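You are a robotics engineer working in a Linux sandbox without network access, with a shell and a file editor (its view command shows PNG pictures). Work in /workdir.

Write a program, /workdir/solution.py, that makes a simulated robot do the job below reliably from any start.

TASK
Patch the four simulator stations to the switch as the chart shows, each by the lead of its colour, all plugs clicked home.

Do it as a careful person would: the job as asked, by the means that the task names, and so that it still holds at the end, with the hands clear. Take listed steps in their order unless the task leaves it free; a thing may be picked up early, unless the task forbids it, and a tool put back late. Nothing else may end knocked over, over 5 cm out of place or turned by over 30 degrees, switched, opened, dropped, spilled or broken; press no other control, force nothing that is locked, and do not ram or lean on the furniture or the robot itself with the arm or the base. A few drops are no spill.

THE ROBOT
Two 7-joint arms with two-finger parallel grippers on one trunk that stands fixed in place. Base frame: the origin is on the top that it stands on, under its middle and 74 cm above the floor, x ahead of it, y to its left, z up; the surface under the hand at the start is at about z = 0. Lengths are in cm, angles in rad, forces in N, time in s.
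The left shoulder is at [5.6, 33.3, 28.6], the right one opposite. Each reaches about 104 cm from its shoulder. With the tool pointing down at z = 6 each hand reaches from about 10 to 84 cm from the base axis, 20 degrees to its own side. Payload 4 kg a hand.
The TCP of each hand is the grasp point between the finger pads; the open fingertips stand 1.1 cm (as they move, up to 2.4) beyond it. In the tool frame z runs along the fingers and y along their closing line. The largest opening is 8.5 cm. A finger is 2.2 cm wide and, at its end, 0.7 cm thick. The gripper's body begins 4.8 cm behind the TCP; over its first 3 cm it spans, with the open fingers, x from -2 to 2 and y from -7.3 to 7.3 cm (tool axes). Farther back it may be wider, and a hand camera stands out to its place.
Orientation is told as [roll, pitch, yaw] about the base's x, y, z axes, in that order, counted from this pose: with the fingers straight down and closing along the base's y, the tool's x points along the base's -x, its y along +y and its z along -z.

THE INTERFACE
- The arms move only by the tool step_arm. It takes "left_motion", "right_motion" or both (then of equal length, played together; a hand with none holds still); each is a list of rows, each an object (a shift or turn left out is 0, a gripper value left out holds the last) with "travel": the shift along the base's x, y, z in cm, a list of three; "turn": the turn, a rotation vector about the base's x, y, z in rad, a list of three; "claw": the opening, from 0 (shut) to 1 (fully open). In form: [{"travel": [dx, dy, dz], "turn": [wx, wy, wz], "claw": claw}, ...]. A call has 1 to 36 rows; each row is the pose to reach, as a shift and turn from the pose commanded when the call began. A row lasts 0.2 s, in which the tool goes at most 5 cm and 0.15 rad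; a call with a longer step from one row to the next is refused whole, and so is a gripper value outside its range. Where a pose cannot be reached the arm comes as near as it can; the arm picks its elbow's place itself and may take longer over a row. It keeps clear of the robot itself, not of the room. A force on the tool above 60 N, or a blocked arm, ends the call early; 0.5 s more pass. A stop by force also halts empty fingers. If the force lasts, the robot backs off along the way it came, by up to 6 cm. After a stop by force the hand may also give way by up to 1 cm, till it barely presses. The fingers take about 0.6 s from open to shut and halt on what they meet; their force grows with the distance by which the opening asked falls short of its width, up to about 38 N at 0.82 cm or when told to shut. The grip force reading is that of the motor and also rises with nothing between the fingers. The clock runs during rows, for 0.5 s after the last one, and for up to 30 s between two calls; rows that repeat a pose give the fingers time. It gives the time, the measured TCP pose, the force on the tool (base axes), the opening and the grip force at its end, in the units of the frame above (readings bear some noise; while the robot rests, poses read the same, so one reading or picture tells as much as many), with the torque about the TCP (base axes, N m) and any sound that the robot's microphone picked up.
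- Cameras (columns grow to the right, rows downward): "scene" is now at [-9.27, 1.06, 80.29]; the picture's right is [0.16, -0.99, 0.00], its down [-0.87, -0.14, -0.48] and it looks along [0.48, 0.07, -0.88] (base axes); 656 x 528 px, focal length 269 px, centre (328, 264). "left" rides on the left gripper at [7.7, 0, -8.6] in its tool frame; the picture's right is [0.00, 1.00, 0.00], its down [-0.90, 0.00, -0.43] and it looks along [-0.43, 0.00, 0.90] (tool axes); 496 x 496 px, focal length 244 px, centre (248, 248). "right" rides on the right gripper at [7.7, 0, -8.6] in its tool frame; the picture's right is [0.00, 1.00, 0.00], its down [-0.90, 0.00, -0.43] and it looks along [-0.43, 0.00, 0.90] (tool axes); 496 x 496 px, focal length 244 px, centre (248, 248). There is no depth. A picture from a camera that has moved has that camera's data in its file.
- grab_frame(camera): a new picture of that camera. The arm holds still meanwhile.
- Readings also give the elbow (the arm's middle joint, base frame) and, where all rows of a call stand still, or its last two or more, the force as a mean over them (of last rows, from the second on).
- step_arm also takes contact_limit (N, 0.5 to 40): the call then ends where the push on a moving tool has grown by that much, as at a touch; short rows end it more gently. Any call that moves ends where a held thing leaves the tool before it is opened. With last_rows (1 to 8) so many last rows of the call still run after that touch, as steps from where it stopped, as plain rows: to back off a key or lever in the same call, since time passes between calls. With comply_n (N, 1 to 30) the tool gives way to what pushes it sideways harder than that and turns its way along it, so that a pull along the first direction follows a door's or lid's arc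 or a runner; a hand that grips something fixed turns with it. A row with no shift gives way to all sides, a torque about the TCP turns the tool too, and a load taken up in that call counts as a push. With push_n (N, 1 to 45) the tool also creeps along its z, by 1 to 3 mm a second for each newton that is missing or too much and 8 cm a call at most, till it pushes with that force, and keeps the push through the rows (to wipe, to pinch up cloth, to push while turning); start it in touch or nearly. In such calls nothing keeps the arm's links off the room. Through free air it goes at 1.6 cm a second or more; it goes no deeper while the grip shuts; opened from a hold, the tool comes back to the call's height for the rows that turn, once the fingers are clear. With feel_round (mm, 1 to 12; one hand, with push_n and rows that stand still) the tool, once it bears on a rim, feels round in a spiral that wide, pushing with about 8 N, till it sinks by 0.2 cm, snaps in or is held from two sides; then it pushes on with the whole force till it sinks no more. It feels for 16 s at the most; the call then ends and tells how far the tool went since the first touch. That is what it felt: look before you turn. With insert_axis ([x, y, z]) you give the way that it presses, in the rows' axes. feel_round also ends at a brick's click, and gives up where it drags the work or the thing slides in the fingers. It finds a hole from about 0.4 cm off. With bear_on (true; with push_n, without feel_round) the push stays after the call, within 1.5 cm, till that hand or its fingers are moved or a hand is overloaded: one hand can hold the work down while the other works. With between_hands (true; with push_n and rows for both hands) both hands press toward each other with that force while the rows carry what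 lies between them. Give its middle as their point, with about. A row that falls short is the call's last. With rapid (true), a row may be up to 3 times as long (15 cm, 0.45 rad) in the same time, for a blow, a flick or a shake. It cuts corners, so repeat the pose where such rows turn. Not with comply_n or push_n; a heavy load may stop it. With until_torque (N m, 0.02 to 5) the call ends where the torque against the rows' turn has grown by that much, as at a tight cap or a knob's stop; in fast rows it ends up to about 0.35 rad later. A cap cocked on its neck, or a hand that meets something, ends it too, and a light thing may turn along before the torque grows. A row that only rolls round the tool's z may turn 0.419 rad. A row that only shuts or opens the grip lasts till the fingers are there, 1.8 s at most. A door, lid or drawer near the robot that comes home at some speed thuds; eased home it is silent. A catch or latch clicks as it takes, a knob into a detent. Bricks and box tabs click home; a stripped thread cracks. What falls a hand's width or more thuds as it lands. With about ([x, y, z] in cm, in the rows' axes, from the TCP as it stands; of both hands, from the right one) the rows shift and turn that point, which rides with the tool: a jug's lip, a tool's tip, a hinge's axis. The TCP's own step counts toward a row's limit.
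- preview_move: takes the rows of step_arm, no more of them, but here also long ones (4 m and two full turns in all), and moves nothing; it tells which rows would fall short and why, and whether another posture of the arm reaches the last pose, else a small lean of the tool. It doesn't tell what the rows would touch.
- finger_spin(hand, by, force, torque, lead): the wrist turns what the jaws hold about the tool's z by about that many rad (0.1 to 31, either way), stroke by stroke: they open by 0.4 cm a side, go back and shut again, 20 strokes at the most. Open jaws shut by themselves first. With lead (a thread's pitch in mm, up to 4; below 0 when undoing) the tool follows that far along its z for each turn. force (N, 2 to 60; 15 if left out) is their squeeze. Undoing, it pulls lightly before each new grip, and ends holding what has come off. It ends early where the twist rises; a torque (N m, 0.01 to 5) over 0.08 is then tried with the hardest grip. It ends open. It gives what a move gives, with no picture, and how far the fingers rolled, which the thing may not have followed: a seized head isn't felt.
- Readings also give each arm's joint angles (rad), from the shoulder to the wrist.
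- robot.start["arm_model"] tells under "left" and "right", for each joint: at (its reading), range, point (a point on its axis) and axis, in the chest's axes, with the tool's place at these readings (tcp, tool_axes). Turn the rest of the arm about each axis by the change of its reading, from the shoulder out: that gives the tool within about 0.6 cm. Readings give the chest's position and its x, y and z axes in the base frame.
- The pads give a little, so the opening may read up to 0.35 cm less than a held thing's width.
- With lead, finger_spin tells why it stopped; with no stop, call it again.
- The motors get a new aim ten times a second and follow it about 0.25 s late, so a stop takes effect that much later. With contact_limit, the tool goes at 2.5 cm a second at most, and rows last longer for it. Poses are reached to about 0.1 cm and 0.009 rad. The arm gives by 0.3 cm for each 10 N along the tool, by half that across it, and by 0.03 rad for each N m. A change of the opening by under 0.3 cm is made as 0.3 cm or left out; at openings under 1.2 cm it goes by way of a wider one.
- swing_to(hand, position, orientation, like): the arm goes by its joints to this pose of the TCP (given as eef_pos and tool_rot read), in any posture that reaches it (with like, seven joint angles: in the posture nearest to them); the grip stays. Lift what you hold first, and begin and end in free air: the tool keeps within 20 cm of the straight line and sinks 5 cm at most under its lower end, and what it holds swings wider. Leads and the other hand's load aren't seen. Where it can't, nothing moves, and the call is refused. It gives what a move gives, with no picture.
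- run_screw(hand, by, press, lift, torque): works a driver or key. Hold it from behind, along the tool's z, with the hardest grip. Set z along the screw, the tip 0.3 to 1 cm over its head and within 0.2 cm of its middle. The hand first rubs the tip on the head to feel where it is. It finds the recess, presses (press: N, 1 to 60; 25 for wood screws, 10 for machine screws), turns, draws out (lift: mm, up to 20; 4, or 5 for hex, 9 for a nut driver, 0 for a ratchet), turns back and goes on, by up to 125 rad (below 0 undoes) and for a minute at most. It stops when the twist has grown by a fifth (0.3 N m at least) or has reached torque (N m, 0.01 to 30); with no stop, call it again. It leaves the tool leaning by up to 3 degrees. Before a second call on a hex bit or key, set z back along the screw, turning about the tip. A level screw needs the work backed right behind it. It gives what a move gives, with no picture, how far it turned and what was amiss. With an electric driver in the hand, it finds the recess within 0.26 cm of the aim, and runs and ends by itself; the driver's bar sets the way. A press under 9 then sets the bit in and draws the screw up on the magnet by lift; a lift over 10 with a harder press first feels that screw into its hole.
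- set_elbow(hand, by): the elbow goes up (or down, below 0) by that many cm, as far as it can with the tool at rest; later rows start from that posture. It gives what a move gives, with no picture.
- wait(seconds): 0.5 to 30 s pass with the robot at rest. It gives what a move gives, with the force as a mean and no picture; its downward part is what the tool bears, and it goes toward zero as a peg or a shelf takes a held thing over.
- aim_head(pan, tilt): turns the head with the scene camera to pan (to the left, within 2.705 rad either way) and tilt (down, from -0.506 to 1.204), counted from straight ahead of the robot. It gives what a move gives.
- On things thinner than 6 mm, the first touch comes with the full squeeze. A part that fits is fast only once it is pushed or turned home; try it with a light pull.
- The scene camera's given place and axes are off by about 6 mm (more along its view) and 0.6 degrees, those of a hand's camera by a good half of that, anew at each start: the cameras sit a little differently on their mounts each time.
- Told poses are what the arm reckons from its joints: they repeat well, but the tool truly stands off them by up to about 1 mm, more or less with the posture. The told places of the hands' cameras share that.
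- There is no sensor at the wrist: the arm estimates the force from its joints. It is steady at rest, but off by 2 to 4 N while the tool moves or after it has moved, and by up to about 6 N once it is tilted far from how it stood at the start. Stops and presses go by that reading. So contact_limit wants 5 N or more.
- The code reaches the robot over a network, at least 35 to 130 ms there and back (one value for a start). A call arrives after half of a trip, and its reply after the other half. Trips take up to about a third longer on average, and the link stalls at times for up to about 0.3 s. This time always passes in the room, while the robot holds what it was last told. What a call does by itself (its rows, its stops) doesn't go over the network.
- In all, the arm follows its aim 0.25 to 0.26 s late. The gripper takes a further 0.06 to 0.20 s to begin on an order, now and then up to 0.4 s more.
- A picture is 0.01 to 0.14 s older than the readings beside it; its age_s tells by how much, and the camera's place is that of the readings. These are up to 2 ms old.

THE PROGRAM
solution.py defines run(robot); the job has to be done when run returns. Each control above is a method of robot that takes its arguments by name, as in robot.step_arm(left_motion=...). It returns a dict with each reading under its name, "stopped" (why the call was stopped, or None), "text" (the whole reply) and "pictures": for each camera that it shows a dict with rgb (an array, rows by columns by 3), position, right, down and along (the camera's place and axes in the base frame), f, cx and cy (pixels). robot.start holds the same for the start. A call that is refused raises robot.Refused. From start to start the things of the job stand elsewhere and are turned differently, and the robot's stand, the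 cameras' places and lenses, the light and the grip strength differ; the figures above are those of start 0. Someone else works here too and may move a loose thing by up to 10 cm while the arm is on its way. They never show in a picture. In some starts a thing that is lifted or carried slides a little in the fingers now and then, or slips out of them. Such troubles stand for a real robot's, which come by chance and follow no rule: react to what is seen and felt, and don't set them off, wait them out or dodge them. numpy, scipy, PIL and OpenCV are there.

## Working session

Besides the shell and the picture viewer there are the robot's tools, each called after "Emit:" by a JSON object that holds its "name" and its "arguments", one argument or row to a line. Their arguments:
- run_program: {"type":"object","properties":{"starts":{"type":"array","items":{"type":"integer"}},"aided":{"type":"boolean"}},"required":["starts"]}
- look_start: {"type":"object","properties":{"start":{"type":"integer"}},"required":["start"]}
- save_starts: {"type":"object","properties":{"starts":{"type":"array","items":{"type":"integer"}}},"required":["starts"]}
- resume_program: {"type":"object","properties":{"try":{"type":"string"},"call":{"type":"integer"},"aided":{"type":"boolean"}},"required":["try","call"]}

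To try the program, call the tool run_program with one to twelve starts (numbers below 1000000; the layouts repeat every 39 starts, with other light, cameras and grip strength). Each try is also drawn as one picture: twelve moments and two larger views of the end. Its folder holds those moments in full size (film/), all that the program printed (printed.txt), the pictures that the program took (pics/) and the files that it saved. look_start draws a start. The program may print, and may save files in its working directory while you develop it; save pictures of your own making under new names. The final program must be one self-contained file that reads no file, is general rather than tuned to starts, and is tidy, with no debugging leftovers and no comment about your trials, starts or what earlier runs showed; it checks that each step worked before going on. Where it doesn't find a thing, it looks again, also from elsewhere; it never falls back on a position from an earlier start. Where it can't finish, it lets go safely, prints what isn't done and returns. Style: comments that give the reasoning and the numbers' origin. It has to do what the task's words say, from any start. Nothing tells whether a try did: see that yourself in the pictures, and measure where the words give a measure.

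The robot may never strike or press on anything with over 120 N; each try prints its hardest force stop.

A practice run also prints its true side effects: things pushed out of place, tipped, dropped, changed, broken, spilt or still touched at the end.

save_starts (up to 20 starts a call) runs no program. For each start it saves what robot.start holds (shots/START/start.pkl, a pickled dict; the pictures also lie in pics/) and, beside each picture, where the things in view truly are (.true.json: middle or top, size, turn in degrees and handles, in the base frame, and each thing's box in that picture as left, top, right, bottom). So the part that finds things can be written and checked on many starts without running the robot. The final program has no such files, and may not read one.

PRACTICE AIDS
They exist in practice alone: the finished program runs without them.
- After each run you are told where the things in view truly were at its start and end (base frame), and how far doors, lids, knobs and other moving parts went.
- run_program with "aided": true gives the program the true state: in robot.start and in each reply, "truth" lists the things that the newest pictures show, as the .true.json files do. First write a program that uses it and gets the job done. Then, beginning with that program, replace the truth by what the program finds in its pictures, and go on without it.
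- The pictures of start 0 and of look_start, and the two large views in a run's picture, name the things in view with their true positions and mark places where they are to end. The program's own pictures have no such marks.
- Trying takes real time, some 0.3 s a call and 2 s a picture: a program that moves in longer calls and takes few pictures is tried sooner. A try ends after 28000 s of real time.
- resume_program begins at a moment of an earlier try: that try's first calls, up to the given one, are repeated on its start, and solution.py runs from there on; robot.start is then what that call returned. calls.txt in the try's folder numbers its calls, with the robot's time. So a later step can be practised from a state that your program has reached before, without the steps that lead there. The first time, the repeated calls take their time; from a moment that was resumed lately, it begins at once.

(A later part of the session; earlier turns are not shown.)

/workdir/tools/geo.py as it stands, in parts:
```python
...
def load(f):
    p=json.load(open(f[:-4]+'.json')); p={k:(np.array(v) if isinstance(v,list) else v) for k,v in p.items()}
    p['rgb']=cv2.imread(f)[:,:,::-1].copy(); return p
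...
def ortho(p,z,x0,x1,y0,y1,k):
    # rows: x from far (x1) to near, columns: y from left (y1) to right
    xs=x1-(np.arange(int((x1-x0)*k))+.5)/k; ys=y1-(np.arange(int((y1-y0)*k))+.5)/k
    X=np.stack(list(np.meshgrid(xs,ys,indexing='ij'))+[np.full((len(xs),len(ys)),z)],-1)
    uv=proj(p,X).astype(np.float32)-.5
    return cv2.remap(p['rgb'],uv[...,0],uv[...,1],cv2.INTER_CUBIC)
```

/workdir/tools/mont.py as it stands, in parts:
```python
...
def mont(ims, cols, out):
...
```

```bash
cd /workdir && cat src/b_plan.py && cat tools/base.py tools/geo.py tools/show.py tools/mont.py && cat solution.py
```

```text
# ---------------------------------------------------------------- arms and room

def _mirrored(balls):
    return [(x, side * y, z, r) for x, y, z, r in balls for side in (1, -1)]


# Balls (x, y, z, radius; tool frame) that cover the hand opened by up to 3 cm,
# measured in side views.  The first FINGER_BALLS may come close to things.
HAND_BALLS = np.array(
    _mirrored([(0.7, 1.9, 1.95, 0.45), (-0.7, 1.9, 1.95, 0.45), (0, 1.75, 0.4, 0.95)])
    + _mirrored([(0, 3.3, -2.6, 1.4), (0, 4.7, -4.8, 1.4), (0, 5.6, -7, 1.4), (0, 1.8, -4.5, 2.1),
                 (6.3, 2.6, -15.6, 2.2)])
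    + [(0, 0, -8, 3.2), (0, 0, -12, 4.1), (0, 0, -17, 4.0), (0, 0, -22, 4.0), (0, 0, -26.5, 4.5),
       (8.2, 0, -10, 2.0), (-3.8, 0, -10, 2.0)])
FINGER_BALLS = 6
LINK_RADII = np.array([5.2, 4.6, 4.6, 4.8, 6.5, 5.2, 5.2, 5.2])    # wrist to upper arm
BALL_RADII = np.r_[HAND_BALLS[:, 3], LINK_RADII]
HAND_AND_WRIST = len(HAND_BALLS) + 1
MARGIN = 0.8                    # the arm's model is good to 0.6 cm
JOINT_MARGIN = 0.1              # nearer to a joint's end the arm leaves its predicted way


class Linkage:
    """Kinematics of one arm, for many postures at once."""

    def __init__(self, model, chest):
        self.rest = np.array(model["at"])
        self.low, self.high = np.array(model["range"]).T
        self.points = np.array(model["point"]) + chest
        self.axes = unit(np.array(model["axis"]))
        self.tool = pose(np.array(model["tcp"]) + chest,
                         Rotation.from_matrix(np.array(model["tool_axes"]).T).as_matrix())
        self.skews = np.cross(np.eye(3), self.axes[:, None])
        self.column = np.array([[*self.points[0, :2], z, r] for z, r in
                                ((3, 5.0), (9, 5.0), (15, 5.0), (21, 5.2), (self.points[1, 2], 6.8))])

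    def forward(self, q):
        """Tool poses, joint points and joint axes."""
        axes, shift = np.tile(np.eye(3), (len(q), 1, 1)), np.zeros((len(q), 3))
        points, directions = [], []
        for i, skew in enumerate(self.skews):
            point = axes @ self.points[i] + shift
            points.append(point)
            directions.append(axes @ self.axes[i])
            angle = (q[:, i] - self.rest[i])[:, None, None]
            axes = axes @ (np.eye(3) + np.sin(angle) * skew + (1 - np.cos(angle)) * (skew @ skew))
            shift = point - axes @ self.points[i]
        return pose(shift, axes) @ self.tool, np.stack(points, 1), np.stack(directions, 1)

    def step(self, q, goal, damping=1e-5):
        """The least joint motion toward the goal, which is how the arm follows rows."""
        tool, points, axes = self.forward(q)
        error = np.c_[(goal[..., :3, 3] - tool[:, :3, 3]) / 50, turn_between(tool, goal)]
        jac = np.concatenate([np.cross(axes, tool[:, None, :3, 3] - points) / 50, axes], 2)
        gram = np.swapaxes(jac, 1, 2) @ jac + damping * np.eye(6)
        return (jac @ np.linalg.solve(gram, error[..., None]))[..., 0], np.linalg.norm(error, axis=1)

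    def postures(self, goal, seeds):
        """The distinct postures that reach a pose, searched from the given seeds."""
        q = seeds.copy()
        for _ in range(30):
            change, error = self.step(q, goal, 2e-3)
            q += change / np.maximum(1, np.abs(change).max(1, keepdims=True) / 0.5)
            q[:, ::2] = (q[:, ::2] + np.pi) % (2 * np.pi) - np.pi
            q[:, 1::2] = np.clip(q[:, 1::2], self.low[1::2], self.high[1::2])
        q = q[(error < 2e-3) & (self.joint_slack(q) > 0)]
        kept = []
        for posture in q:
            if all(np.abs(posture - other).max() > 0.25 for other in kept):
                kept.append(posture)
        return np.array(kept).reshape(-1, 7)

    def joint_slack(self, q):
        return np.minimum(q - self.low, self.high - q).min(1) - JOINT_MARGIN

    def balls(self, q):
        """Middles of the balls that cover the moving part of the arm (see BALL_RADII)."""
        tool, points, _ = self.forward(q)
        hand = HAND_BALLS[:, :3] @ np.swapaxes(tool[:, :3, :3], 1, 2) + tool[:, None, :3, 3]
        shoulder, elbow, wrist = points[:, 1], points[:, 3], points[:, 5]
        links = [wrist + s * (elbow - wrist) for s in (0, 0.25, 0.5, 0.75, 1)]
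        links += [elbow + s * (shoulder - elbow) for s in (0.2, 0.4, 0.6)]
        return np.concatenate([hand, np.stack(links, 1)], 1)


def _gap_to_balls(points, balls):
    squares = ((points ** 2).sum(-1)[..., None] - 2 * points @ balls[:, :3].T
               + (balls[:, :3] ** 2).sum(-1))
    return (np.sqrt(np.maximum(squares, 0)) - balls[:, 3]).min(-1)


def _gap_to_box(points, low, high):
    excess = np.maximum(np.array(low) - points, points - np.array(high))
    return np.linalg.norm(np.maximum(excess, 0), axis=-1) + np.minimum(excess.max(-1), 0)


class Room:
    """What an arm has to keep clear of: bench, boxes, chart, mast and the other arm."""

    # Foot, bracket and pole of the head's mast, from hand camera pictures.
    MAST = np.array([(0, 0, 2, 5.2), (2.8, 0, 8, 3.2)]
                    + [(-1.5 - 0.15 * h, 0, 10 + h, 3.2) for h in range(0, 70, 5)])

    def __init__(self, ports, seated, linkage, other_linkage, other_joints):
        self.row = ports[:, 0].mean()
        self.right, self.left = ports[:, 1].min() - 2.7, ports[:, 1].max() + 2.2
        self.linkage = linkage
        self.cabled = len(seated) > 0
        other = np.c_[other_linkage.balls(other_joints[None])[0], BALL_RADII + 1.5][HAND_BALLS_COARSE]
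        self.robot = np.vstack([self.MAST, other_linkage.column, other])
        self.plugs = np.array([(*ports[i, :2], BOX_TOP + h, r) for i in seated
                               for h, r in ((0.8, 0.7), (1.7, 0.7), (2.8, 0.45))]).reshape(-1, 4)

    def gaps(self, points, aloft=False):
        """Distance to the nearest thing; aloft, loose and plugged cords count as well."""
        x, y, z = np.moveaxis(points, -1, 0)
        # The chart stands loose behind the boxes and leans back by 30 degrees;
        # wherever it is pushed to, it stays behind this plane.
        chart = np.maximum((self.row + 6.5 + 0.55 * z - x) * 0.87, z - 28)
        # Other people's things, up to 13 cm tall, begin a hand's length beside the rail.
        clutter = np.maximum((z + y - self.right + 13) * 0.7, z - 13)
        boxes = _gap_to_box(points, (self.row - BOX_FRONT, self.right, -9),
                            (self.row + BOX_BACK, self.left, BOX_TOP))
        gaps = [z - 6 * aloft, chart, clutter, boxes - 3 * aloft, _gap_to_balls(points, self.robot)]
        if self.cabled:
            gaps.append(_gap_to_balls(points, self.plugs))
            if aloft:
                gaps.append(_gap_to_box(points, (self.row - 3, self.right, 0), (self.row + 20, self.left, 24)))
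        return np.min(gaps, 0)

    def slack(self, q, aloft=False):
        """Spare room of postures in cm, below 0 if too tight; 0.1 rad of a joint counts as 1 cm."""
        points = self.linkage.balls(q)
        gaps = self.gaps(points, aloft) - BALL_RADII
        own = _gap_to_balls(points[:, :HAND_AND_WRIST], self.linkage.column) - BALL_RADII[:HAND_AND_WRIST]
        fingers = np.where(gaps[:, :FINGER_BALLS].min(1) < -0.25, gaps[:, :FINGER_BALLS].min(1), np.inf)
        return np.min([gaps[:, FINGER_BALLS:].min(1) - MARGIN, own.min(1) - MARGIN, fingers,
                       10 * self.linkage.joint_slack(q)], 0)

    def trace(self, q, waypoints):
        """Follow straight ways through the waypoints; gives the end postures and the least slack."""
        q = q.copy()
        least = np.full(len(q), np.inf)
        last = self.linkage.forward(q)[0]
        for waypoint in waypoints:
            waypoint = np.broadcast_to(waypoint, last.shape)
            alive = np.flatnonzero(least > 0)
            count = steps_between(last[alive], waypoint[alive], 3.5, 0.2) if len(alive) else 0
            for k in range(1, count + 1):
                goal = blend(last[alive], waypoint[alive], k / count)
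                change, _ = self.linkage.step(q[alive], goal)
                touch_up, _ = self.linkage.step(q[alive] + change, goal)
                q[alive] += change + touch_up
                # A joint that has to race means a way too near to a singular posture.
                calm = 10 * (0.6 - np.abs(change).max(1) - 3 * np.abs(touch_up).max(1))
                least[alive] = np.min([least[alive], self.slack(q[alive]), calm], 0)
                alive = alive[least[alive] > 0]
                if not len(alive):
                    break
            last = waypoint
        return q, least

    def swing_is_clear(self, a, b, allowance=0.0):
        """For pairs of postures: is the straight way of the joints free?"""
        a, b = np.broadcast_arrays(np.atleast_2d(a), np.atleast_2d(b))
        count = int(np.abs(b - a).max() / 0.08) + 2
        way = a[:, None] + np.linspace(0, 1, count)[:, None] * (b - a)[:, None]
        points = self.linkage.balls(way.reshape(-1, 7)).reshape(len(a), count, -1, 3)
        tool = self.linkage.forward(way.reshape(-1, 7))[0].reshape(len(a), count, 4, 4)
        slack = self.slack(way.reshape(-1, 7), aloft=True).reshape(len(a), count)
        # Only the space in front of the robot has been seen, so the arm stays there.
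        seen = (points[..., 0] > -22).all((1, 2)) & (tool[..., 0, 3] > 0).all(1)
        return seen & (slack.min(1) > allowance)


HAND_BALLS_COARSE = np.r_[4, 5, 10, 11, 14:len(BALL_RADII)]

import numpy as np, cv2, pickle
from scipy.spatial.transform import Rotation as Rot
R0=np.diag([-1.,1,-1])
def rotm(rpy): return Rot.from_euler('xyz',rpy).as_matrix()@R0
def rpy(R): return Rot.from_matrix(R@R0.T).as_euler('xyz')
class Arm:
    def __init__(s,robot,side):
        s.r=robot; s.side=side
        s.p=np.array(robot.start[side+'_eef_pos'],float); s.R=rotm(robot.start[side+'_tool_rot'])
    def rows(s,p,R,claw=None,step=4.0,ang=0.13):
        d=np.array(p,float)-s.p; w=Rot.from_matrix(R@s.R.T).as_rotvec()
        n=max(1,int(np.ceil(max(np.linalg.norm(d)/step,np.linalg.norm(w)/ang))))
        rows=[dict(travel=list(d*(k+1)/n),turn=list(w*(k+1)/n)) for k in range(n)]
        if claw is not None:
            for r in rows: r['claw']=claw
        return rows
    def go(s,p,R=None,claw=None,hold=0,step=4.0,ang=0.13,**kw):
        if R is None: R=s.R
        rows=s.rows(p,R,claw,step,ang); rows+= [rows[-1]]*hold
        o=s.r.step_arm(**{s.side+'_motion':rows},**kw)
        s.p=np.array(p,float); s.R=R
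        if o['stopped']:
            s.p=np.array(o[s.side+'_eef_pos'],float); s.R=rotm(o[s.side+'_tool_rot'])
        print(s.side,'->',np.round(p,2),o[s.side+'_eef_pos'],o[s.side+'_tool_rot'],'F',o[s.side+'_force'],'w',o[s.side+'_gripper_width'],'q',o[s.side+'_joint angles'],o['stopped'],list(o['pictures'].keys()))
        return o
def tool(d,u,a):
    z=d*np.cos(a)-u*np.sin(a); x=d*np.sin(a)+u*np.cos(a); return np.c_[x,np.cross(z,x),z]
def look(pos,target,up=(0,0,1)):
    # tool pose whose camera is at pos and looks at target, camera on the 'up' side
    al=np.array(target,float)-pos; al/=np.linalg.norm(al)
    upv=np.array(up,float); upv-=al*(upv@al); upv/=np.linalg.norm(upv)
    z=0.902*al+0.432*upv; x=-0.432*al+0.902*upv; z/=np.linalg.norm(z); x/=np.linalg.norm(x)
    R=np.c_[x,np.cross(z,x),z]; return np.array(pos,float)-R@[7.7,0,-8.6],R
Z=np.array([0,0,1.])
import numpy as np, cv2, json, glob
def load(f):
    p=json.load(open(f[:-4]+'.json')); p={k:(np.array(v) if isinstance(v,list) else v) for k,v in p.items()}
    p['rgb']=cv2.imread(f)[:,:,::-1].copy(); return p
def ray(p,u,v):
    d=p['along']+p['right']*(u-p['cx'])/p['f']+p['down']*(v-p['cy'])/p['f']; return d/np.linalg.norm(d)
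def proj(p,X):
    d=np.asarray(X,float)-p['position']; z=d@p['along']
    return np.stack([p['cx']+p['f']*(d@p['right'])/z,p['cy']+p['f']*(d@p['down'])/z],-1)
def tri(obs):
    A=np.zeros((3,3));b=np.zeros(3)
    for p,u,v in obs:
        d=ray(p,u,v);M=np.eye(3)-np.outer(d,d);A+=M;b+=M@p['position']
    X=np.linalg.solve(A,b); return X,[np.round(proj(p,X)-[u,v],1) for p,u,v in obs]
def onz(p,u,v,z):
    d=ray(p,u,v); return p['position']+d*(z-p['position'][2])/d[2]
def ortho(p,z,x0,x1,y0,y1,k):
    # rows: x from far (x1) to near, columns: y from left (y1) to right
    xs=x1-(np.arange(int((x1-x0)*k))+.5)/k; ys=y1-(np.arange(int((y1-y0)*k))+.5)/k
    X=np.stack(list(np.meshgrid(xs,ys,indexing='ij'))+[np.full((len(xs),len(ys)),z)],-1)
    uv=proj(p,X).astype(np.float32)-.5
    return cv2.remap(p['rgb'],uv[...,0],uv[...,1],cv2.INTER_CUBIC)
import sys,glob,os; sys.path.insert(0,'/workdir/tools')
from mont import *
d=sys.argv[1]
if d=='last': d=sorted(glob.glob('/workdir/runs/*'))[-1]
f=sorted(glob.glob(d+'/pics/*.png'))
sel=sys.argv[2] if len(sys.argv)>2 else '3:'
if ':' in sel: f=eval('f['+sel+']')
else: f=[x for x in f if int(os.path.basename(x).split('_')[0]) in eval('['+sel+']')]
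cols=int(sys.argv[3]) if len(sys.argv)>3 else 4
k=float(sys.argv[4]) if len(sys.argv)>4 else 1
ims=[]
for x in f:
    im=cv2.imread(x)
    if 'scene' in x: im=cv2.resize(im[100:400,180:480],(496,496),interpolation=cv2.INTER_CUBIC)
    im=cv2.resize(im,None,fx=k,fy=k,interpolation=cv2.INTER_AREA)
    cv2.putText(im,os.path.basename(x)[:-4],(3,14),0,.5,(0,0,255),2); ims.append(im)
mont(ims,cols,'/workdir/v/a.png'); print(len(f))
import sys, cv2, numpy as np
def mont(ims, cols, out):
    h=max(i.shape[0] for i in ims); w=max(i.shape[1] for i in ims)
    rows=(len(ims)+cols-1)//cols
    M=np.zeros((rows*h,cols*w,3),np.uint8)
    for k,i in enumerate(ims):
        if i.ndim==2: i=np.dstack([i]*3)
        M[k//cols*h:k//cols*h+i.shape[0],k%cols*w:k%cols*w+i.shape[1]]=i
    cv2.imwrite(out,M)
import numpy as np, cv2, pickle
from scipy.spatial.transform import Rotation as Rot
R0=np.diag([-1.,1,-1])
def rotm(rpy): return Rot.from_euler('xyz',rpy).as_matrix()@R0
def rpy(R): return Rot.from_matrix(R@R0.T).as_euler('xyz')
class Arm:
    def __init__(s,robot,side):
        s.r=robot; s.side=side
        s.p=np.array(robot.start[side+'_eef_pos'],float); s.R=rotm(robot.start[side+'_tool_rot'])
    def rows(s,p,R,claw=None,step=4.0,ang=0.13):
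        d=np.array(p,float)-s.p; w=Rot.from_matrix(R@s.R.T).as_rotvec()
        n=max(1,int(np.ceil(max(np.linalg.norm(d)/step,np.linalg.norm(w)/ang))))
        rows=[dict(travel=list(d*(k+1)/n),turn=list(w*(k+1)/n)) for k in range(n)]
        if claw is not None:
            for r in rows: r['claw']=claw
        return rows
    def go(s,p,R=None,claw=None,hold=0,step=4.0,ang=0.13,**kw):
        if R is None: R=s.R
        rows=s.rows(p,R,claw,step,ang); rows+= [rows[-1]]*hold
        o=s.r.step_arm(**{s.side+'_motion':rows},**kw)
        s.p=np.array(p,float); s.R=R
        if o['stopped']:
            s.p=np.array(o[s.side+'_eef_pos'],float); s.R=rotm(o[s.side+'_tool_rot'])
        print(s.side,'->',np.round(p,2),o[s.side+'_eef_pos'],o[s.side+'_tool_rot'],'F',o[s.side+'_force'],'w',o[s.side+'_gripper_width'],'q',o[s.side+'_joint angles'],o['stopped'],list(o['pictures'].keys()))
        return o
def tool(d,u,a):
    z=d*np.cos(a)-u*np.sin(a); x=d*np.sin(a)+u*np.cos(a); return np.c_[x,np.cross(z,x),z]
def look(pos,target,up=(0,0,1)):
    # tool pose whose camera is at pos and looks at target, camera on the 'up' side
    al=np.array(target,float)-pos; al/=np.linalg.norm(al)
    upv=np.array(up,float); upv-=al*(upv@al); upv/=np.linalg.norm(upv)
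    z=0.902*al+0.432*upv; x=-0.432*al+0.902*upv; z/=np.linalg.norm(z); x/=np.linalg.norm(x)
    R=np.c_[x,np.cross(z,x),z]; return np.array(pos,float)-R@[7.7,0,-8.6],R
Z=np.array([0,0,1.])
import numpy as np
from scipy.spatial.transform import Rotation as Rot
def axrot(a,t):
    K=np.array([[0,-a[2],a[1]],[a[2],0,-a[0]],[-a[1],a[0],0]]); return np.eye(3)+np.sin(t)*K+(1-np.cos(t))*K@K
class Kin:
    def __init__(s,start,side):
        m=start['arm_model'][side]; c=np.array(start['chest position'])
        s.q0=np.array(m['at']); s.rng=np.array(m['range']); s.pt=np.array(m['point'])+c
        s.ax=np.array(m['axis']); s.ax/=np.linalg.norm(s.ax,axis=1)[:,None]
        s.tcp=np.array(m['tcp'])+c; s.R=np.array(m['tool_axes']).T
    def fk(s,q):
        R=np.eye(3); t=np.zeros(3); P=[];A=[]
        for i in range(7):
            p=R@s.pt[i]+t; a=R@s.ax[i]; P.append(p);A.append(a)
            M=axrot(a,q[i]-s.q0[i]); R=M@R; t=M@(t-p)+p
        return R@s.tcp+t,R@s.R,np.array(P),np.array(A)
    def ik(s,p,R,q,it=60):
        q=np.array(q,float)
        for _ in range(it):
            x,M,P,A=s.fk(q)
            e=np.r_[(p-x)/30,Rot.from_matrix(R@M.T).as_rotvec()]
            if np.linalg.norm(e)<1e-3: return q
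            J=np.vstack([np.cross(A,x-P).T/30,A.T])
            dq=J.T@np.linalg.solve(J@J.T+1e-3*np.eye(6),e)
            dq*=min(1,.4/np.abs(dq).max()); q=np.clip(q+dq,s.rng[:,0]+.03,s.rng[:,1]-.03)
        return None
def run(robot):
    L=Arm(robot,'left'); R=Arm(robot,'right')
    K={s:Kin(robot.start,s) for s in ['left','right']}
    def snap(*cs):
        for c in cs: o=robot.grab_frame(camera=c)
        return o
    def prev(A,poses):
        rows=[dict(travel=list(np.array(p,float)-A.p),turn=list(Rot.from_matrix(M@A.R.T).as_rotvec())) for p,M in poses]
        o=robot.preview_move(**{A.side+'_motion':rows}); print('PREV',poses[0][0],poses[-1][0],{k:v for k,v in o.items() if k!='pictures'})
    L.go([36,45,30])
    o=R.go([25,0,20],rotm([0,0,0]))
    for z in (3,):
      for yaw in (0,1.57,3.1):
        prev(R,[([24,0,z],rotm([0,0,yaw/2]))]+[([x,0,z],rotm([0,0,yaw])) for x in range(20,4,-1)])
    prev(R,[([x,0,9],rotm([0,-0.6,0])) for x in range(36,18,-1)])
    prev(R,[([x,12,9],rotm([0,-0.6,0])) for x in range(36,18,-1)])
    prev(R,[([30,y,9],rotm([0,-0.6,0])) for y in range(12,34,2)])
    R.go([26,-16,24],rotm([0,0.6,0.0])); snap('right')
    R.go([24,-12,20],rotm([0,0.9,-0.5])); snap('right')
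    o=R.go([30,-5,28],rotm([0,0,0]))
    q=np.array(o['right_joint angles'])
    for dq in ([.2,0,0,0,0,0,0],[0,0,0,0,0,0,-3],[-.3,.1,-.3,0,0,0,0]):
        q=q+dq; p,M,_,_=K['right'].fk(q)
        o2=robot.swing_to(hand='right',position=list(p),orientation=list(rpy(M)),like=list(q)); print('SW',o2['clock']-o['clock'],np.round(q,2),o2['right_joint angles'],np.round(p,2),o2['right_eef_pos'],o2['text'][-150:]); o=o2
```

View /workdir/start0/pics/000_scene.png

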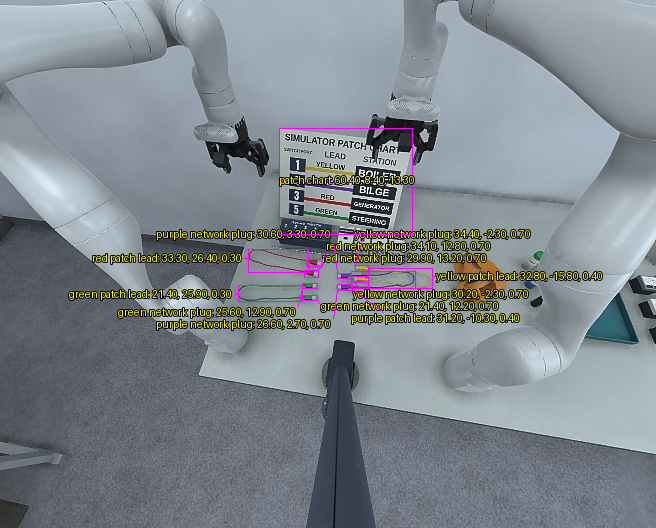

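```bash
cd /workdir && for r in runs/*; do echo $r $(ls $r/pics/*.png | wc -l); done; cat runs/007_start0/calls.txt | cut -c1-200 | head -70; python tools/show.py runs/007_start0 3: 5 0.7
```

```text
runs/003_start0 14
runs/004_start0 17
runs/005_start0 10
runs/006_start0 14
runs/007_start0 17
runs/008_start0 5
1 3.2 s step_arm
2 6.2 s step_arm
3 8.7 s step_arm
4 11.0 s step_arm
5 12.6 s step_arm
6 12.7 s grab_frame
7 14.0 s step_arm
8 15.2 s step_arm
9 18.9 s step_arm
10 19.1 s grab_frame
11 22.4 s step_arm
12 22.6 s grab_frame
13 22.8 s grab_frame
14 22.9 s grab_frame
15 24.4 s step_arm
16 24.6 s grab_frame
17 24.7 s grab_frame
18 25.6 s step_arm
19 31.7 s step_arm
20 31.9 s grab_frame
21 32.0 s grab_frame
22 33.5 s step_arm
23 34.8 s step_arm
24 34.9 s grab_frame
25 35.1 s grab_frame
26 35.2 s grab_frame
27 37.5 s step_arm
28 37.7 s grab_frame
29 37.8 s grab_frame
14
```

View /workdir/v/a.png

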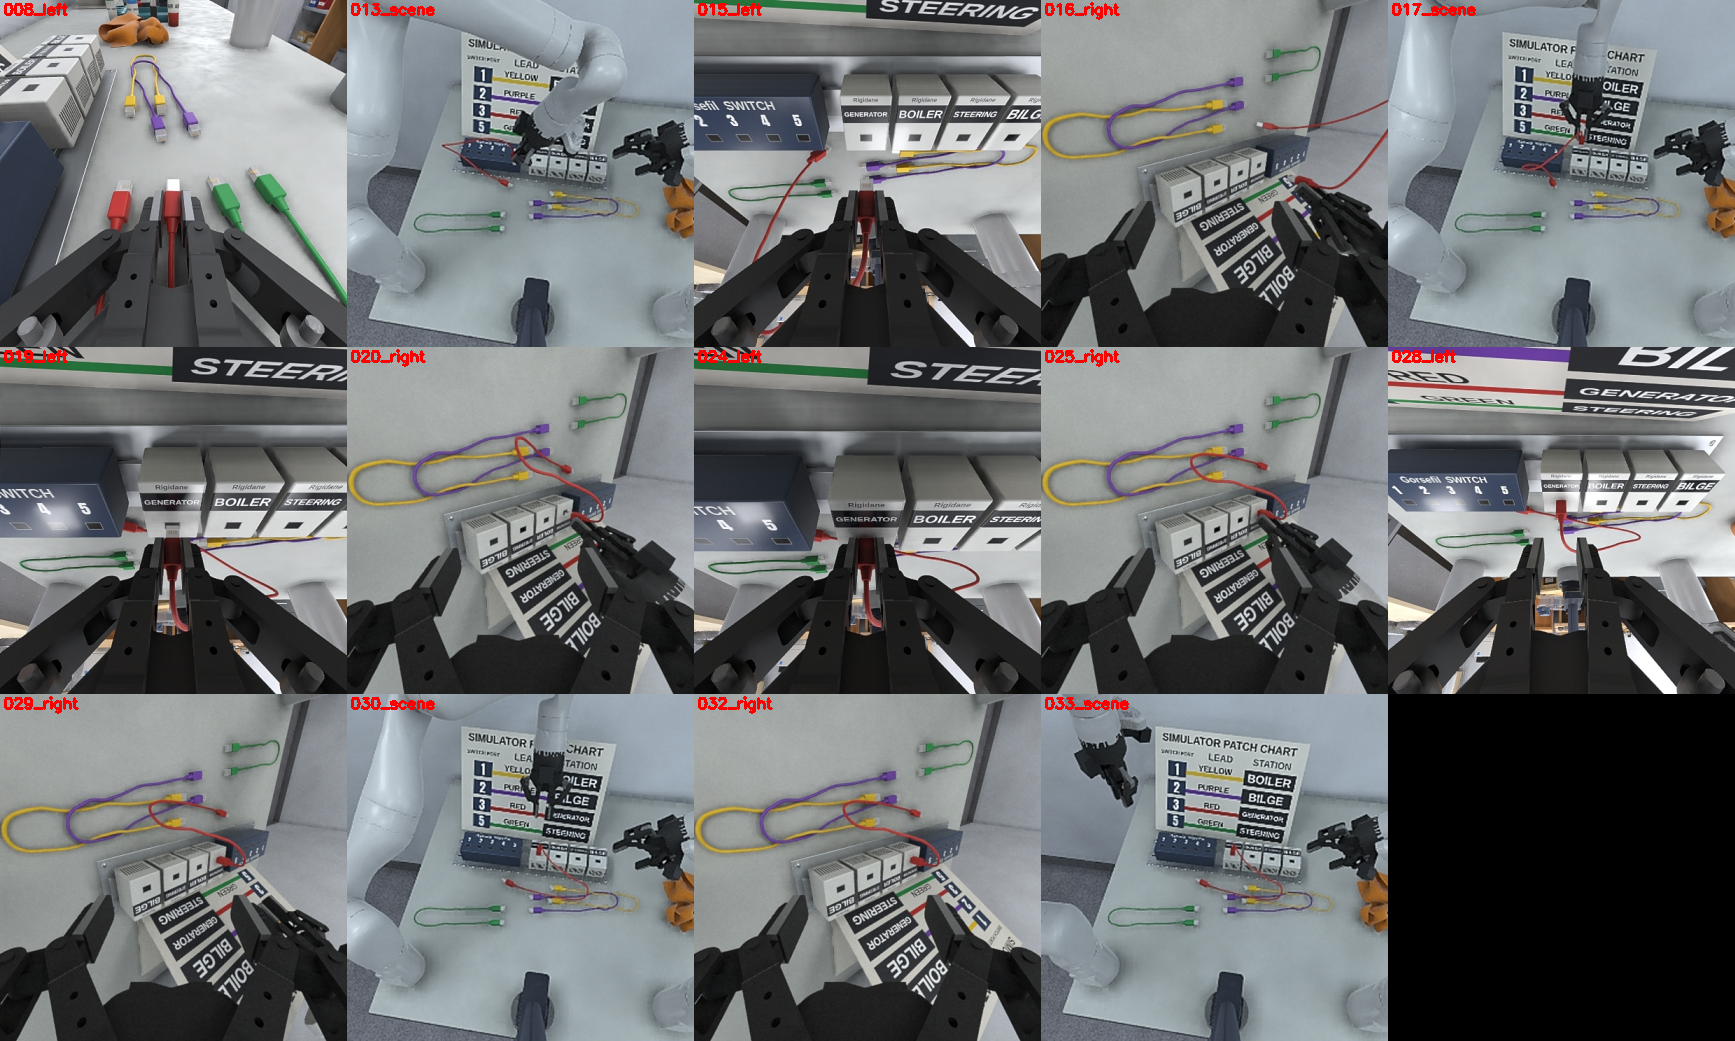

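```bash
cd /workdir && ls shots/0 shots/0/pics && python - <<'E'
import sys; sys.path.insert(0,'tools')
from geo import *; from mont import *
import json
ims=[]
for s in range(0,20):
    p=load(f'shots/{s}/pics/000_scene.png')
    im=ortho(p,0.5,0,52,-32,52,5)[:,:,::-1].copy()
    cv2.putText(im,str(s),(3,14),0,.5,(0,0,255),2); ims.append(im)
mont(ims,4,'v/a.png')
print(json.dumps(json.load(open('shots/0/pics/000_scene.true.json')))[:3000])
E
```

```text
shots/0:
pics
start.pkl

shots/0/pics:
000_left.json
000_left.png
000_left.true.json
000_right.json
000_right.png
000_right.true.json
000_scene.json
000_scene.png
000_scene.true.json
{"time_s": 0.0, "things": [{"name": "red patch lead", "centre": [33.3, 26.4, 0.3], "corners": [[30.2, 15.8, 0.7], [34.4, 15.4, 0.7], [35.9, 35.4, 0.2], [32.6, 35.6, 0.2]], "top_z": 0.7, "box": [248, 249, 308, 272]}, {"name": "red network plug", "centre": [29.9, 13.2, 0.7], "size": [1.4, 1.3, 3.7], "yaw": 175.0, "tilt": 90, "foot_top_z": [0.0, 1.3], "box": [304, 270, 318, 277]}, {"name": "red network plug", "centre": [34.1, 12.8, 0.7], "size": [1.4, 1.3, 3.7], "yaw": 175.0, "tilt": 90, "foot_top_z": [0.0, 1.3], "box": [307, 259, 322, 266]}, {"name": "yellow patch lead", "centre": [32.8, -15.8, 0.4], "corners": [[30.4, -5.0, 0.7], [31.4, -25.1, 0.2], [34.4, -25.2, 0.2], [34.4, -5.0, 0.8]], "top_z": 0.8, "box": [368, 268, 432, 288]}, {"name": "yellow network plug", "centre": [30.2, -2.3, 0.7], "size": [1.4, 1.3, 3.7], "yaw": 4.0, "tilt": 90, "foot_top_z": [0.0, 1.3], "box": [353, 276, 368, 282]}, {"name": "yellow network plug", "centre": [34.4, -2.3, 0.7], "size": [1.4, 1.3, 3.7], "yaw": 1.0, "tilt": 88, "foot_top_z": [0.0, 1.4], "box": [355, 265, 369, 271]}, {"name": "green patch lead", "centre": [21.4, 25.9, 0.3], "corners": [[18.3, 34.6, 0.2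], [21.0, 14.8, 0.7], [25.2, 15.5, 0.7], [21.5, 35.1, 0.2]], "top_z": 0.7, "box": [238, 285, 302, 301]}, {"name": "green network plug", "centre": [21.4, 12.2, 0.7], "size": [1.4, 1.3, 3.7], "yaw": -171.0, "tilt": 90, "foot_top_z": [0.0, 1.3], "box": [301, 295, 317, 300]}, {"name": "green network plug", "centre": [25.6, 12.9, 0.7], "size": [1.4, 1.3, 3.7], "yaw": -171.0, "tilt": 90, "foot_top_z": [0.0, 1.3], "box": [302, 283, 317, 288]}, {"name": "purple patch lead", "centre": [31.2, -10.3, 0.4], "corners": [[27.0, 0.0, 0.7], [31.5, -19.6, 0.7], [34.7, -18.9, 0.8], [31.0, 0.7, 0.7]], "top_z": 0.8, "box": [351, 271, 415, 288]}, {"name": "purple network plug", "centre": [26.6, 2.7, 0.7], "size": [1.4, 1.3, 3.7], "yaw": 9.0, "tilt": 90, "foot_top_z": [0.0, 1.3], "box": [337, 284, 352, 290]}, {"name": "purple network plug", "centre": [30.6, 3.3, 0.7], "size": [1.4, 1.3, 3.7], "yaw": 9.0, "tilt": 90, "foot_top_z": [0.0, 1.3], "box": [337, 273, 351, 278]}, {"name": "patch chart", "centre": [60.4, 8.4, 13.3], "size": [42.0, 19.3, 26.5], "yaw": -92.0, "tilt": 0, "foot_top_z": [0.0, 26.5], "box": [279, 128, 412, 234]}]}
```

View /workdir/v/a.png

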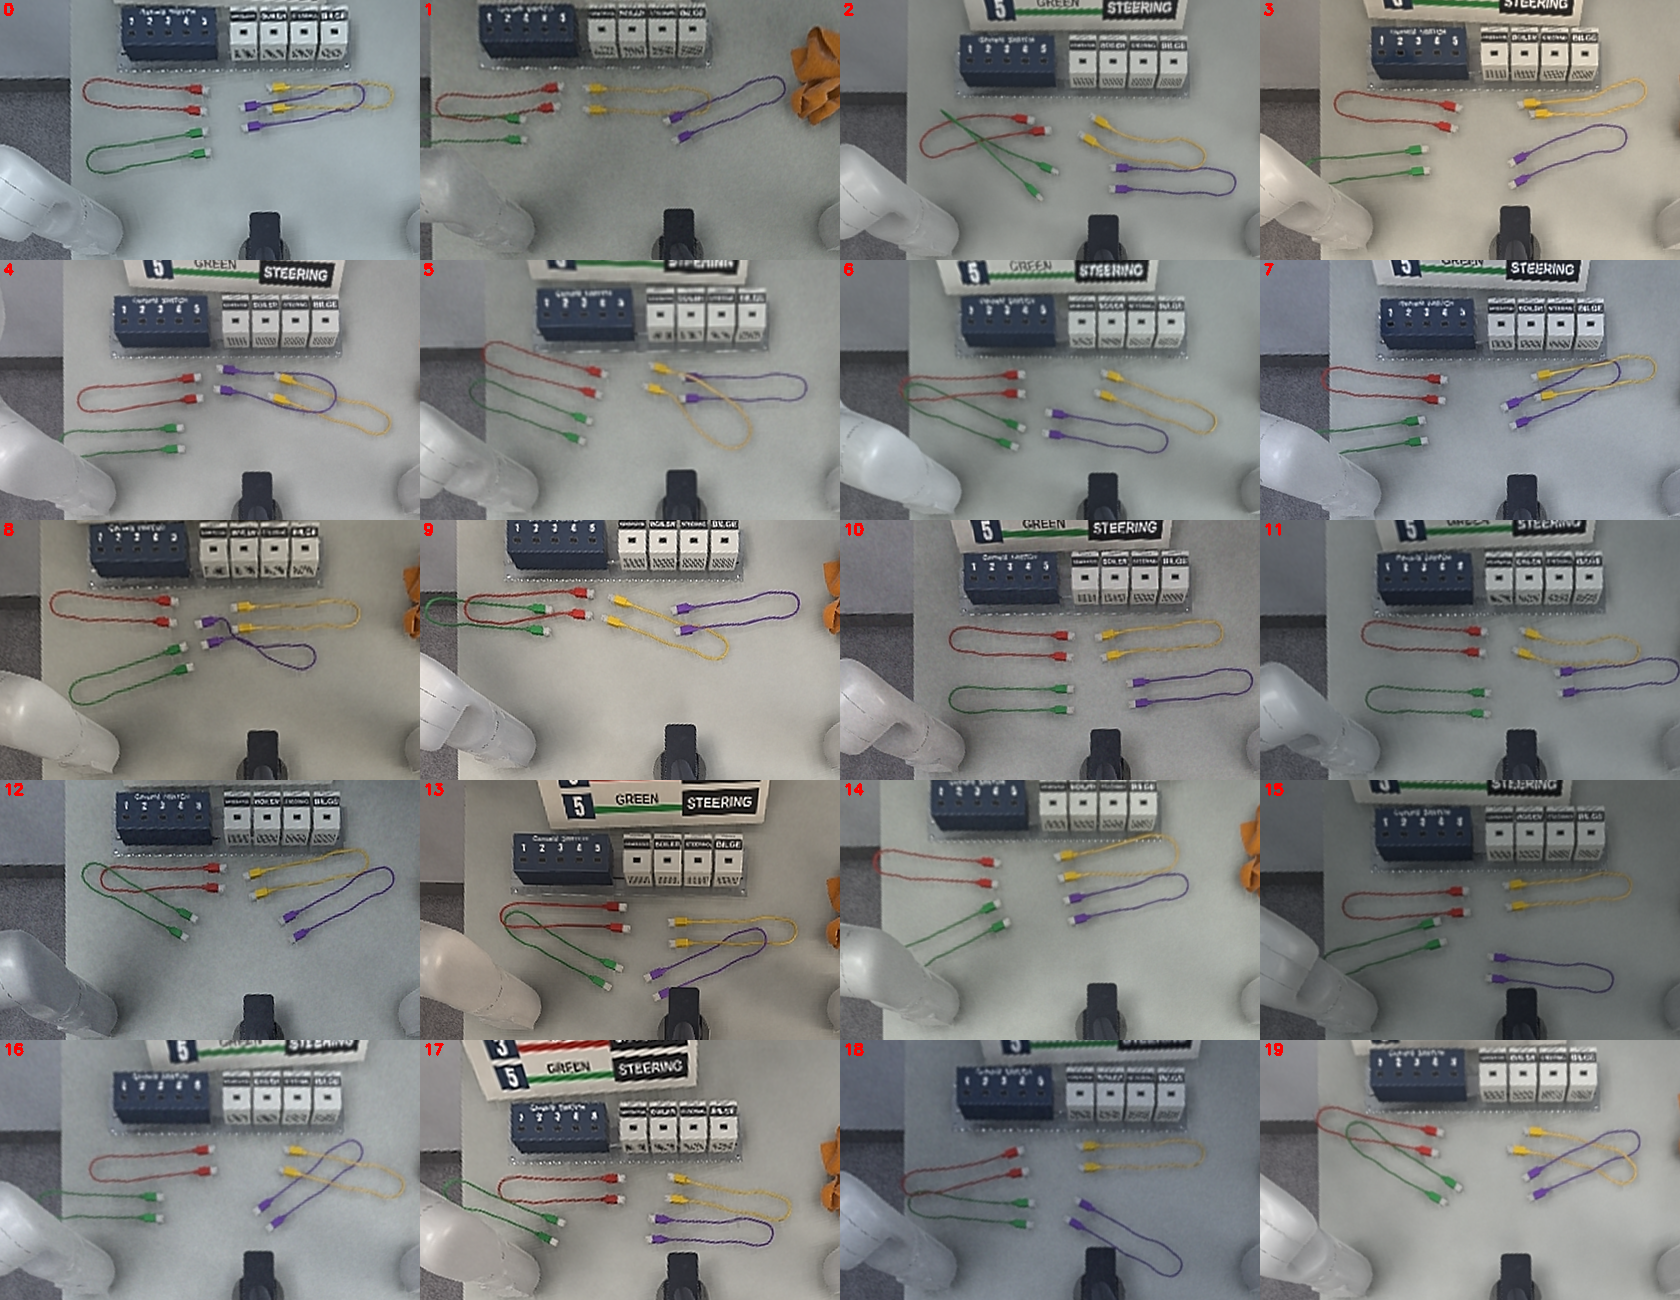

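```bash
cd /workdir && python - <<'E'
import pickle, json, numpy as np
r=pickle.load(open('rough.pkl','rb'))
for s in range(39):
    st=pickle.load(open(f'shots/{s}/start.pkl','rb'))
    T=json.load(open(f'shots/{s}/pics/000_scene.true.json'))['things']
    pl=[t for t in T if 'plug' in t['name']]
    print(s,np.round(r[s],1),st['chest position'],np.round(st['left_eef_pos']),np.round(st['right_eef_pos']),np.round(st['arm_model']['left']['point'][1],1),len(pl),min(t['foot_top_z'][0] for t in pl),max(t['foot_top_z'][0] for t in pl),min(t['tilt'] for t in pl), st['head pan, tilt'])
print(st.keys()); print(st['arm_model']['right'])
E
```

```text
0 [41. 17.] [0.01, 0.01, 28.58] [44. 32. 29.] [46. -6. 37.] [ 5.6 33.3  0. ] 8 0.0 0.0 88 [0.155, 1.066]
1 [41.5 28.5] [0.01, 0.0, 28.57] [42. 50. 31.] [38.  2. 29.] [ 6.  33.5  0. ] 8 0.0 0.0 88 [0.517, 0.991]
2 [36.2 17.2] [-0.01, 0.0, 28.57] [47. 28. 34.] [37. -4. 34.] [ 5.7 33.4  0. ] 8 0.0 0.0 90 [0.25, 1.042]
3 [37.8 18.8] [0.0, -0.0, 28.57] [50. 31. 26.] [45. -8. 30.] [ 5.7 33.4  0. ] 8 0.0 0.0 90 [0.117, 1.201]
4 [36.  18.5] [0.01, -0.0, 28.57] [49. 40. 28.] [37. -8. 37.] [ 6.3 33.4  0. ] 8 0.0 0.0 90 [0.201, 1.201]
5 [37.5 17.8] [0.01, 0.01, 28.59] [45. 31. 27.] [45. -8. 34.] [ 5.6 33.4  0. ] 8 0.0 0.0 90 [0.031, 1.112]
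6 [36.2 17.2] [-0.0, 0.0, 28.59] [51. 44. 32.] [ 44. -12.  26.] [ 6.2 33.5  0. ] 8 0.0 0.0 90 [0.344, 1.009]
7 [35.8 17.2] [-0.01, 0.01, 28.59] [54. 40. 28.] [37. -5. 32.] [ 6.2 33.5  0. ] 8 0.0 0.0 89 [0.18, 1.098]
8 [41.8 22.5] [-0.0, -0.01, 28.56] [45. 41. 29.] [37. -5. 35.] [ 6.1 33.5  0. ] 8 0.0 0.0 90 [0.126, 1.079]
9 [43. 23.] [0.02, -0.01, 28.58] [42. 35. 29.] [37. -4. 31.] [ 5.5 33.3  0. ] 8 0.0 0.0 90 [0.298, 1.182]
10 [36.5 16.8] [0.0, 0.0, 28.57] [40. 24. 36.] [37. -8. 32.] [ 5.6 33.4  0. ] 8 0.0 0.0 90 [0.099, 1.201]
11 [36.5 17.8] [-0.0, 0.01, 28.57] [47. 27. 28.] [37. -6. 31.] [ 5.8 33.5  0. ] 8 0.0 0.0 90 [0.283, 1.201]
12 [40. 18.] [-0.01, -0.01, 28.6] [47. 27. 28.] [ 45. -10.  30.] [ 5.9 33.5  0. ] 8 0.0 0.0 90 [0.171, 1.201]
13 [32.8 22.2] [0.0, -0.0, 28.57] [41. 50. 28.] [45.  8. 30.] [ 6.2 33.5  0. ] 8 0.0 0.0 88 [-0.028, 1.168]
14 [43.2 22.8] [-0.01, -0.01, 28.58] [47. 41. 36.] [46. -5. 28.] [ 6.1 33.5  0. ] 8 0.0 0.0 90 [0.29, 0.929]
15 [37.2 18. ] [0.0, -0.0, 28.57] [42. 35. 34.] [37. -5. 30.] [ 6.5 32.7  0. ] 8 0.0 0.0 90 [0.267, 1.201]
16 [36.8 18.5] [-0.0, -0.02, 28.56] [47. 28. 32.] [ 45. -10.  32.] [ 5.7 33.4  0. ] 8 0.0 0.0 88 [0.26, 1.066]
17 [31.2 22.8] [0.01, 0.01, 28.57] [42. 44. 29.] [37.  6. 33.] [ 6.3 33.5  0. ] 8 0.0 0.0 90 [0.239, 1.164]
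18 [37.5 17.8] [0.02, -0.01, 28.57] [45. 30. 30.] [37. -5. 36.] [ 5.6 33.4  0. ] 8 0.0 0.0 90 [0.387, 1.201]
19 [41.  19.2] [0.0, 0.0, 28.59] [39. 25. 31.] [45. -8. 32.] [ 6.4 32.6  0. ] 8 0.0 0.0 88 [0.284, 1.059]
20 [39.  22.2] [0.0, -0.01, 28.57] [41. 36. 35.] [38. -1. 29.] [ 6.5 32.8  0. ] 8 0.0 0.0 90 [0.501, 1.042]
21 [37. 18.] [-0.02, 0.01, 28.58] [48. 32. 32.] [37. -8. 36.] [ 5.6 33.4  0. ] 8 0.0 0.0 90 [0.353, 1.121]
22 [41.8 22.2] [-0.0, -0.03, 28.59] [48. 50. 33.] [38. -0. 27.] [ 6.1 33.5  0. ] 8 0.0 0.0 90 [0.126, 1.107]
23 [40.8 23.5] [0.01, 0.01, 28.6] [54. 41. 28.] [37. -4. 28.] [ 6.2 33.5  0. ] 8 0.0 0.0 90 [0.284, 1.093]
24 [40.  17.5] [-0.01, 0.0, 28.56] [52. 35. 27.] [ 44. -13.  35.] [ 6.3 33.4  0. ] 8 0.0 0.0 90 [0.351, 0.951]
25 [42.5 17.8] [0.01, 0.0, 28.57] [53. 32. 27.] [37. -5. 29.] [ 5.7 33.4  0. ] 8 0.0 0.0 90 [0.105, 1.101]
26 [41.5 22.8] [-0.02, -0.01, 28.56] [43. 42. 28.] [38. -2. 36.] [ 6.3 33.4  0. ] 8 0.0 0.0 89 [0.073, 1.096]
27 [37.2 17.8] [-0.02, 0.01, 28.59] [40. 23. 34.] [45. -8. 35.] [ 6.  33.5  0. ] 8 0.0 0.0 90 [0.07, 1.114]
28 [31.8 23.5] [0.0, -0.0, 28.59] [47. 47. 34.] [37.  5. 28.] [ 6.2 33.5  0. ] 8 0.0 0.0 90 [0.253, 1.192]
29 [42. 23.] [-0.01, 0.01, 28.59] [42. 34. 27.] [37. -3. 31.] [ 6.5 33.3  0. ] 8 0.0 0.0 90 [0.072, 1.098]
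30 [36.5 19.5] [-0.01, -0.01, 28.57] [47. 28. 30.] [37. -8. 36.] [ 5.7 33.4  0. ] 8 0.0 0.0 89 [0.122, 1.201]
31 [ 33.  -36.8] [0.02, 0.01, 28.57] [44. 45. 37.] [37.  5. 24.] [ 6.  33.5  0. ] 7 0.0 0.0 90 [0.723, 1.145]
32 [36.2 17.8] [-0.01, -0.02, 28.57] [51. 44. 32.] [ 45. -10.  26.] [ 6.2 33.5  0. ] 8 0.0 0.0 90 [0.25, 1.145]
33 [37.2 17.5] [0.01, 0.01, 28.57] [47. 39. 27.] [45. -9. 32.] [ 6.4 33.4  0. ] 8 0.0 0.0 88 [0.129, 1.096]
34 [40.8 17.8] [0.02, -0.01, 28.58] [44. 32. 35.] [37. -5. 31.] [ 5.6 33.3  0. ] 8 0.0 0.0 89 [-0.061, 1.079]
35 [41.8 21.8] [0.01, -0.01, 28.57] [43. 46. 37.] [46. -4. 26.] [ 6.2 33.5  0. ] 8 0.0 0.0 90 [0.466, 1.019]
36 [40.2 22.2] [0.01, -0.01, 28.58] [47. 41. 29.] [38. -1. 30.] [ 6.2 33.5  0. ] 8 0.0 0.0 88 [0.431, 1.201]
37 [36.2 18. ] [-0.0, -0.0, 28.58] [47. 41. 36.] [37. -4. 30.] [ 6.2 33.5  0. ] 8 0.0 0.0 90 [0.162, 1.133]
38 [36.2 18. ] [-0.0, -0.0, 28.59] [47. 28. 27.] [37. -5. 29.] [ 5.8 33.5  0. ] 8 0.0 0.0 90 [0.045, 1.15]
dict_keys(['stopped', 'text', 'clock', 'left_eef_pos', 'left_tool_rot', 'left_force', 'left_ft_torque', 'left_gripper_width', 'left_grip_force', 'left_joint angles', 'left_elbow', 'right_eef_pos', 'right_tool_rot', 'right_force', 'right_ft_torque', 'right_gripper_width', 'right_grip_force', 'right_joint angles', 'right_elbow', 'chest position', 'chest axes', 'head pan, tilt', 'pictures', 'arm_model'])
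{'at': [0.58538, 0.29548, -0.19164, 1.56242, 0.05725, 1.2891, 2.35567], 'range': [[-3.05433, 3.05433], [-2.19911, 2.19911], [-3.05433, 3.05433], [0.03491, 2.53073], [-3.05433, 3.05433], [-2.04204, 2.04204], [-3.05433, 3.05433]], 'point': [[6.0, -33.0, -12.83], [6.3, -33.45, 0.0], [11.76, -30.59, 20.13], [16.42, -26.75, 40.29], [30.14, -12.14, 34.53], [37.33, -4.94, 31.59], [37.31, -4.92, 14.85]], 'axis': [[0.0, 0.0, 1.0], [-0.5525, 0.8335, 0.0], [-0.2428, -0.1609, -0.9566], [-0.6943, 0.7176, 0.0555], [-0.6796, -0.679, 0.2779], [-0.7067, 0.7075, 0.0005], [0.0003, -0.0004, 1.0]], 'slides': [False, False, False, False, False, False, False], 'tcp': [37.31, -4.91, 0.64], 'tool_axes': [[-1.0, 0.0012, 0.0003], [0.0012, 1.0, 0.0004], [-0.0003, 0.0004, -1.0]]}
```

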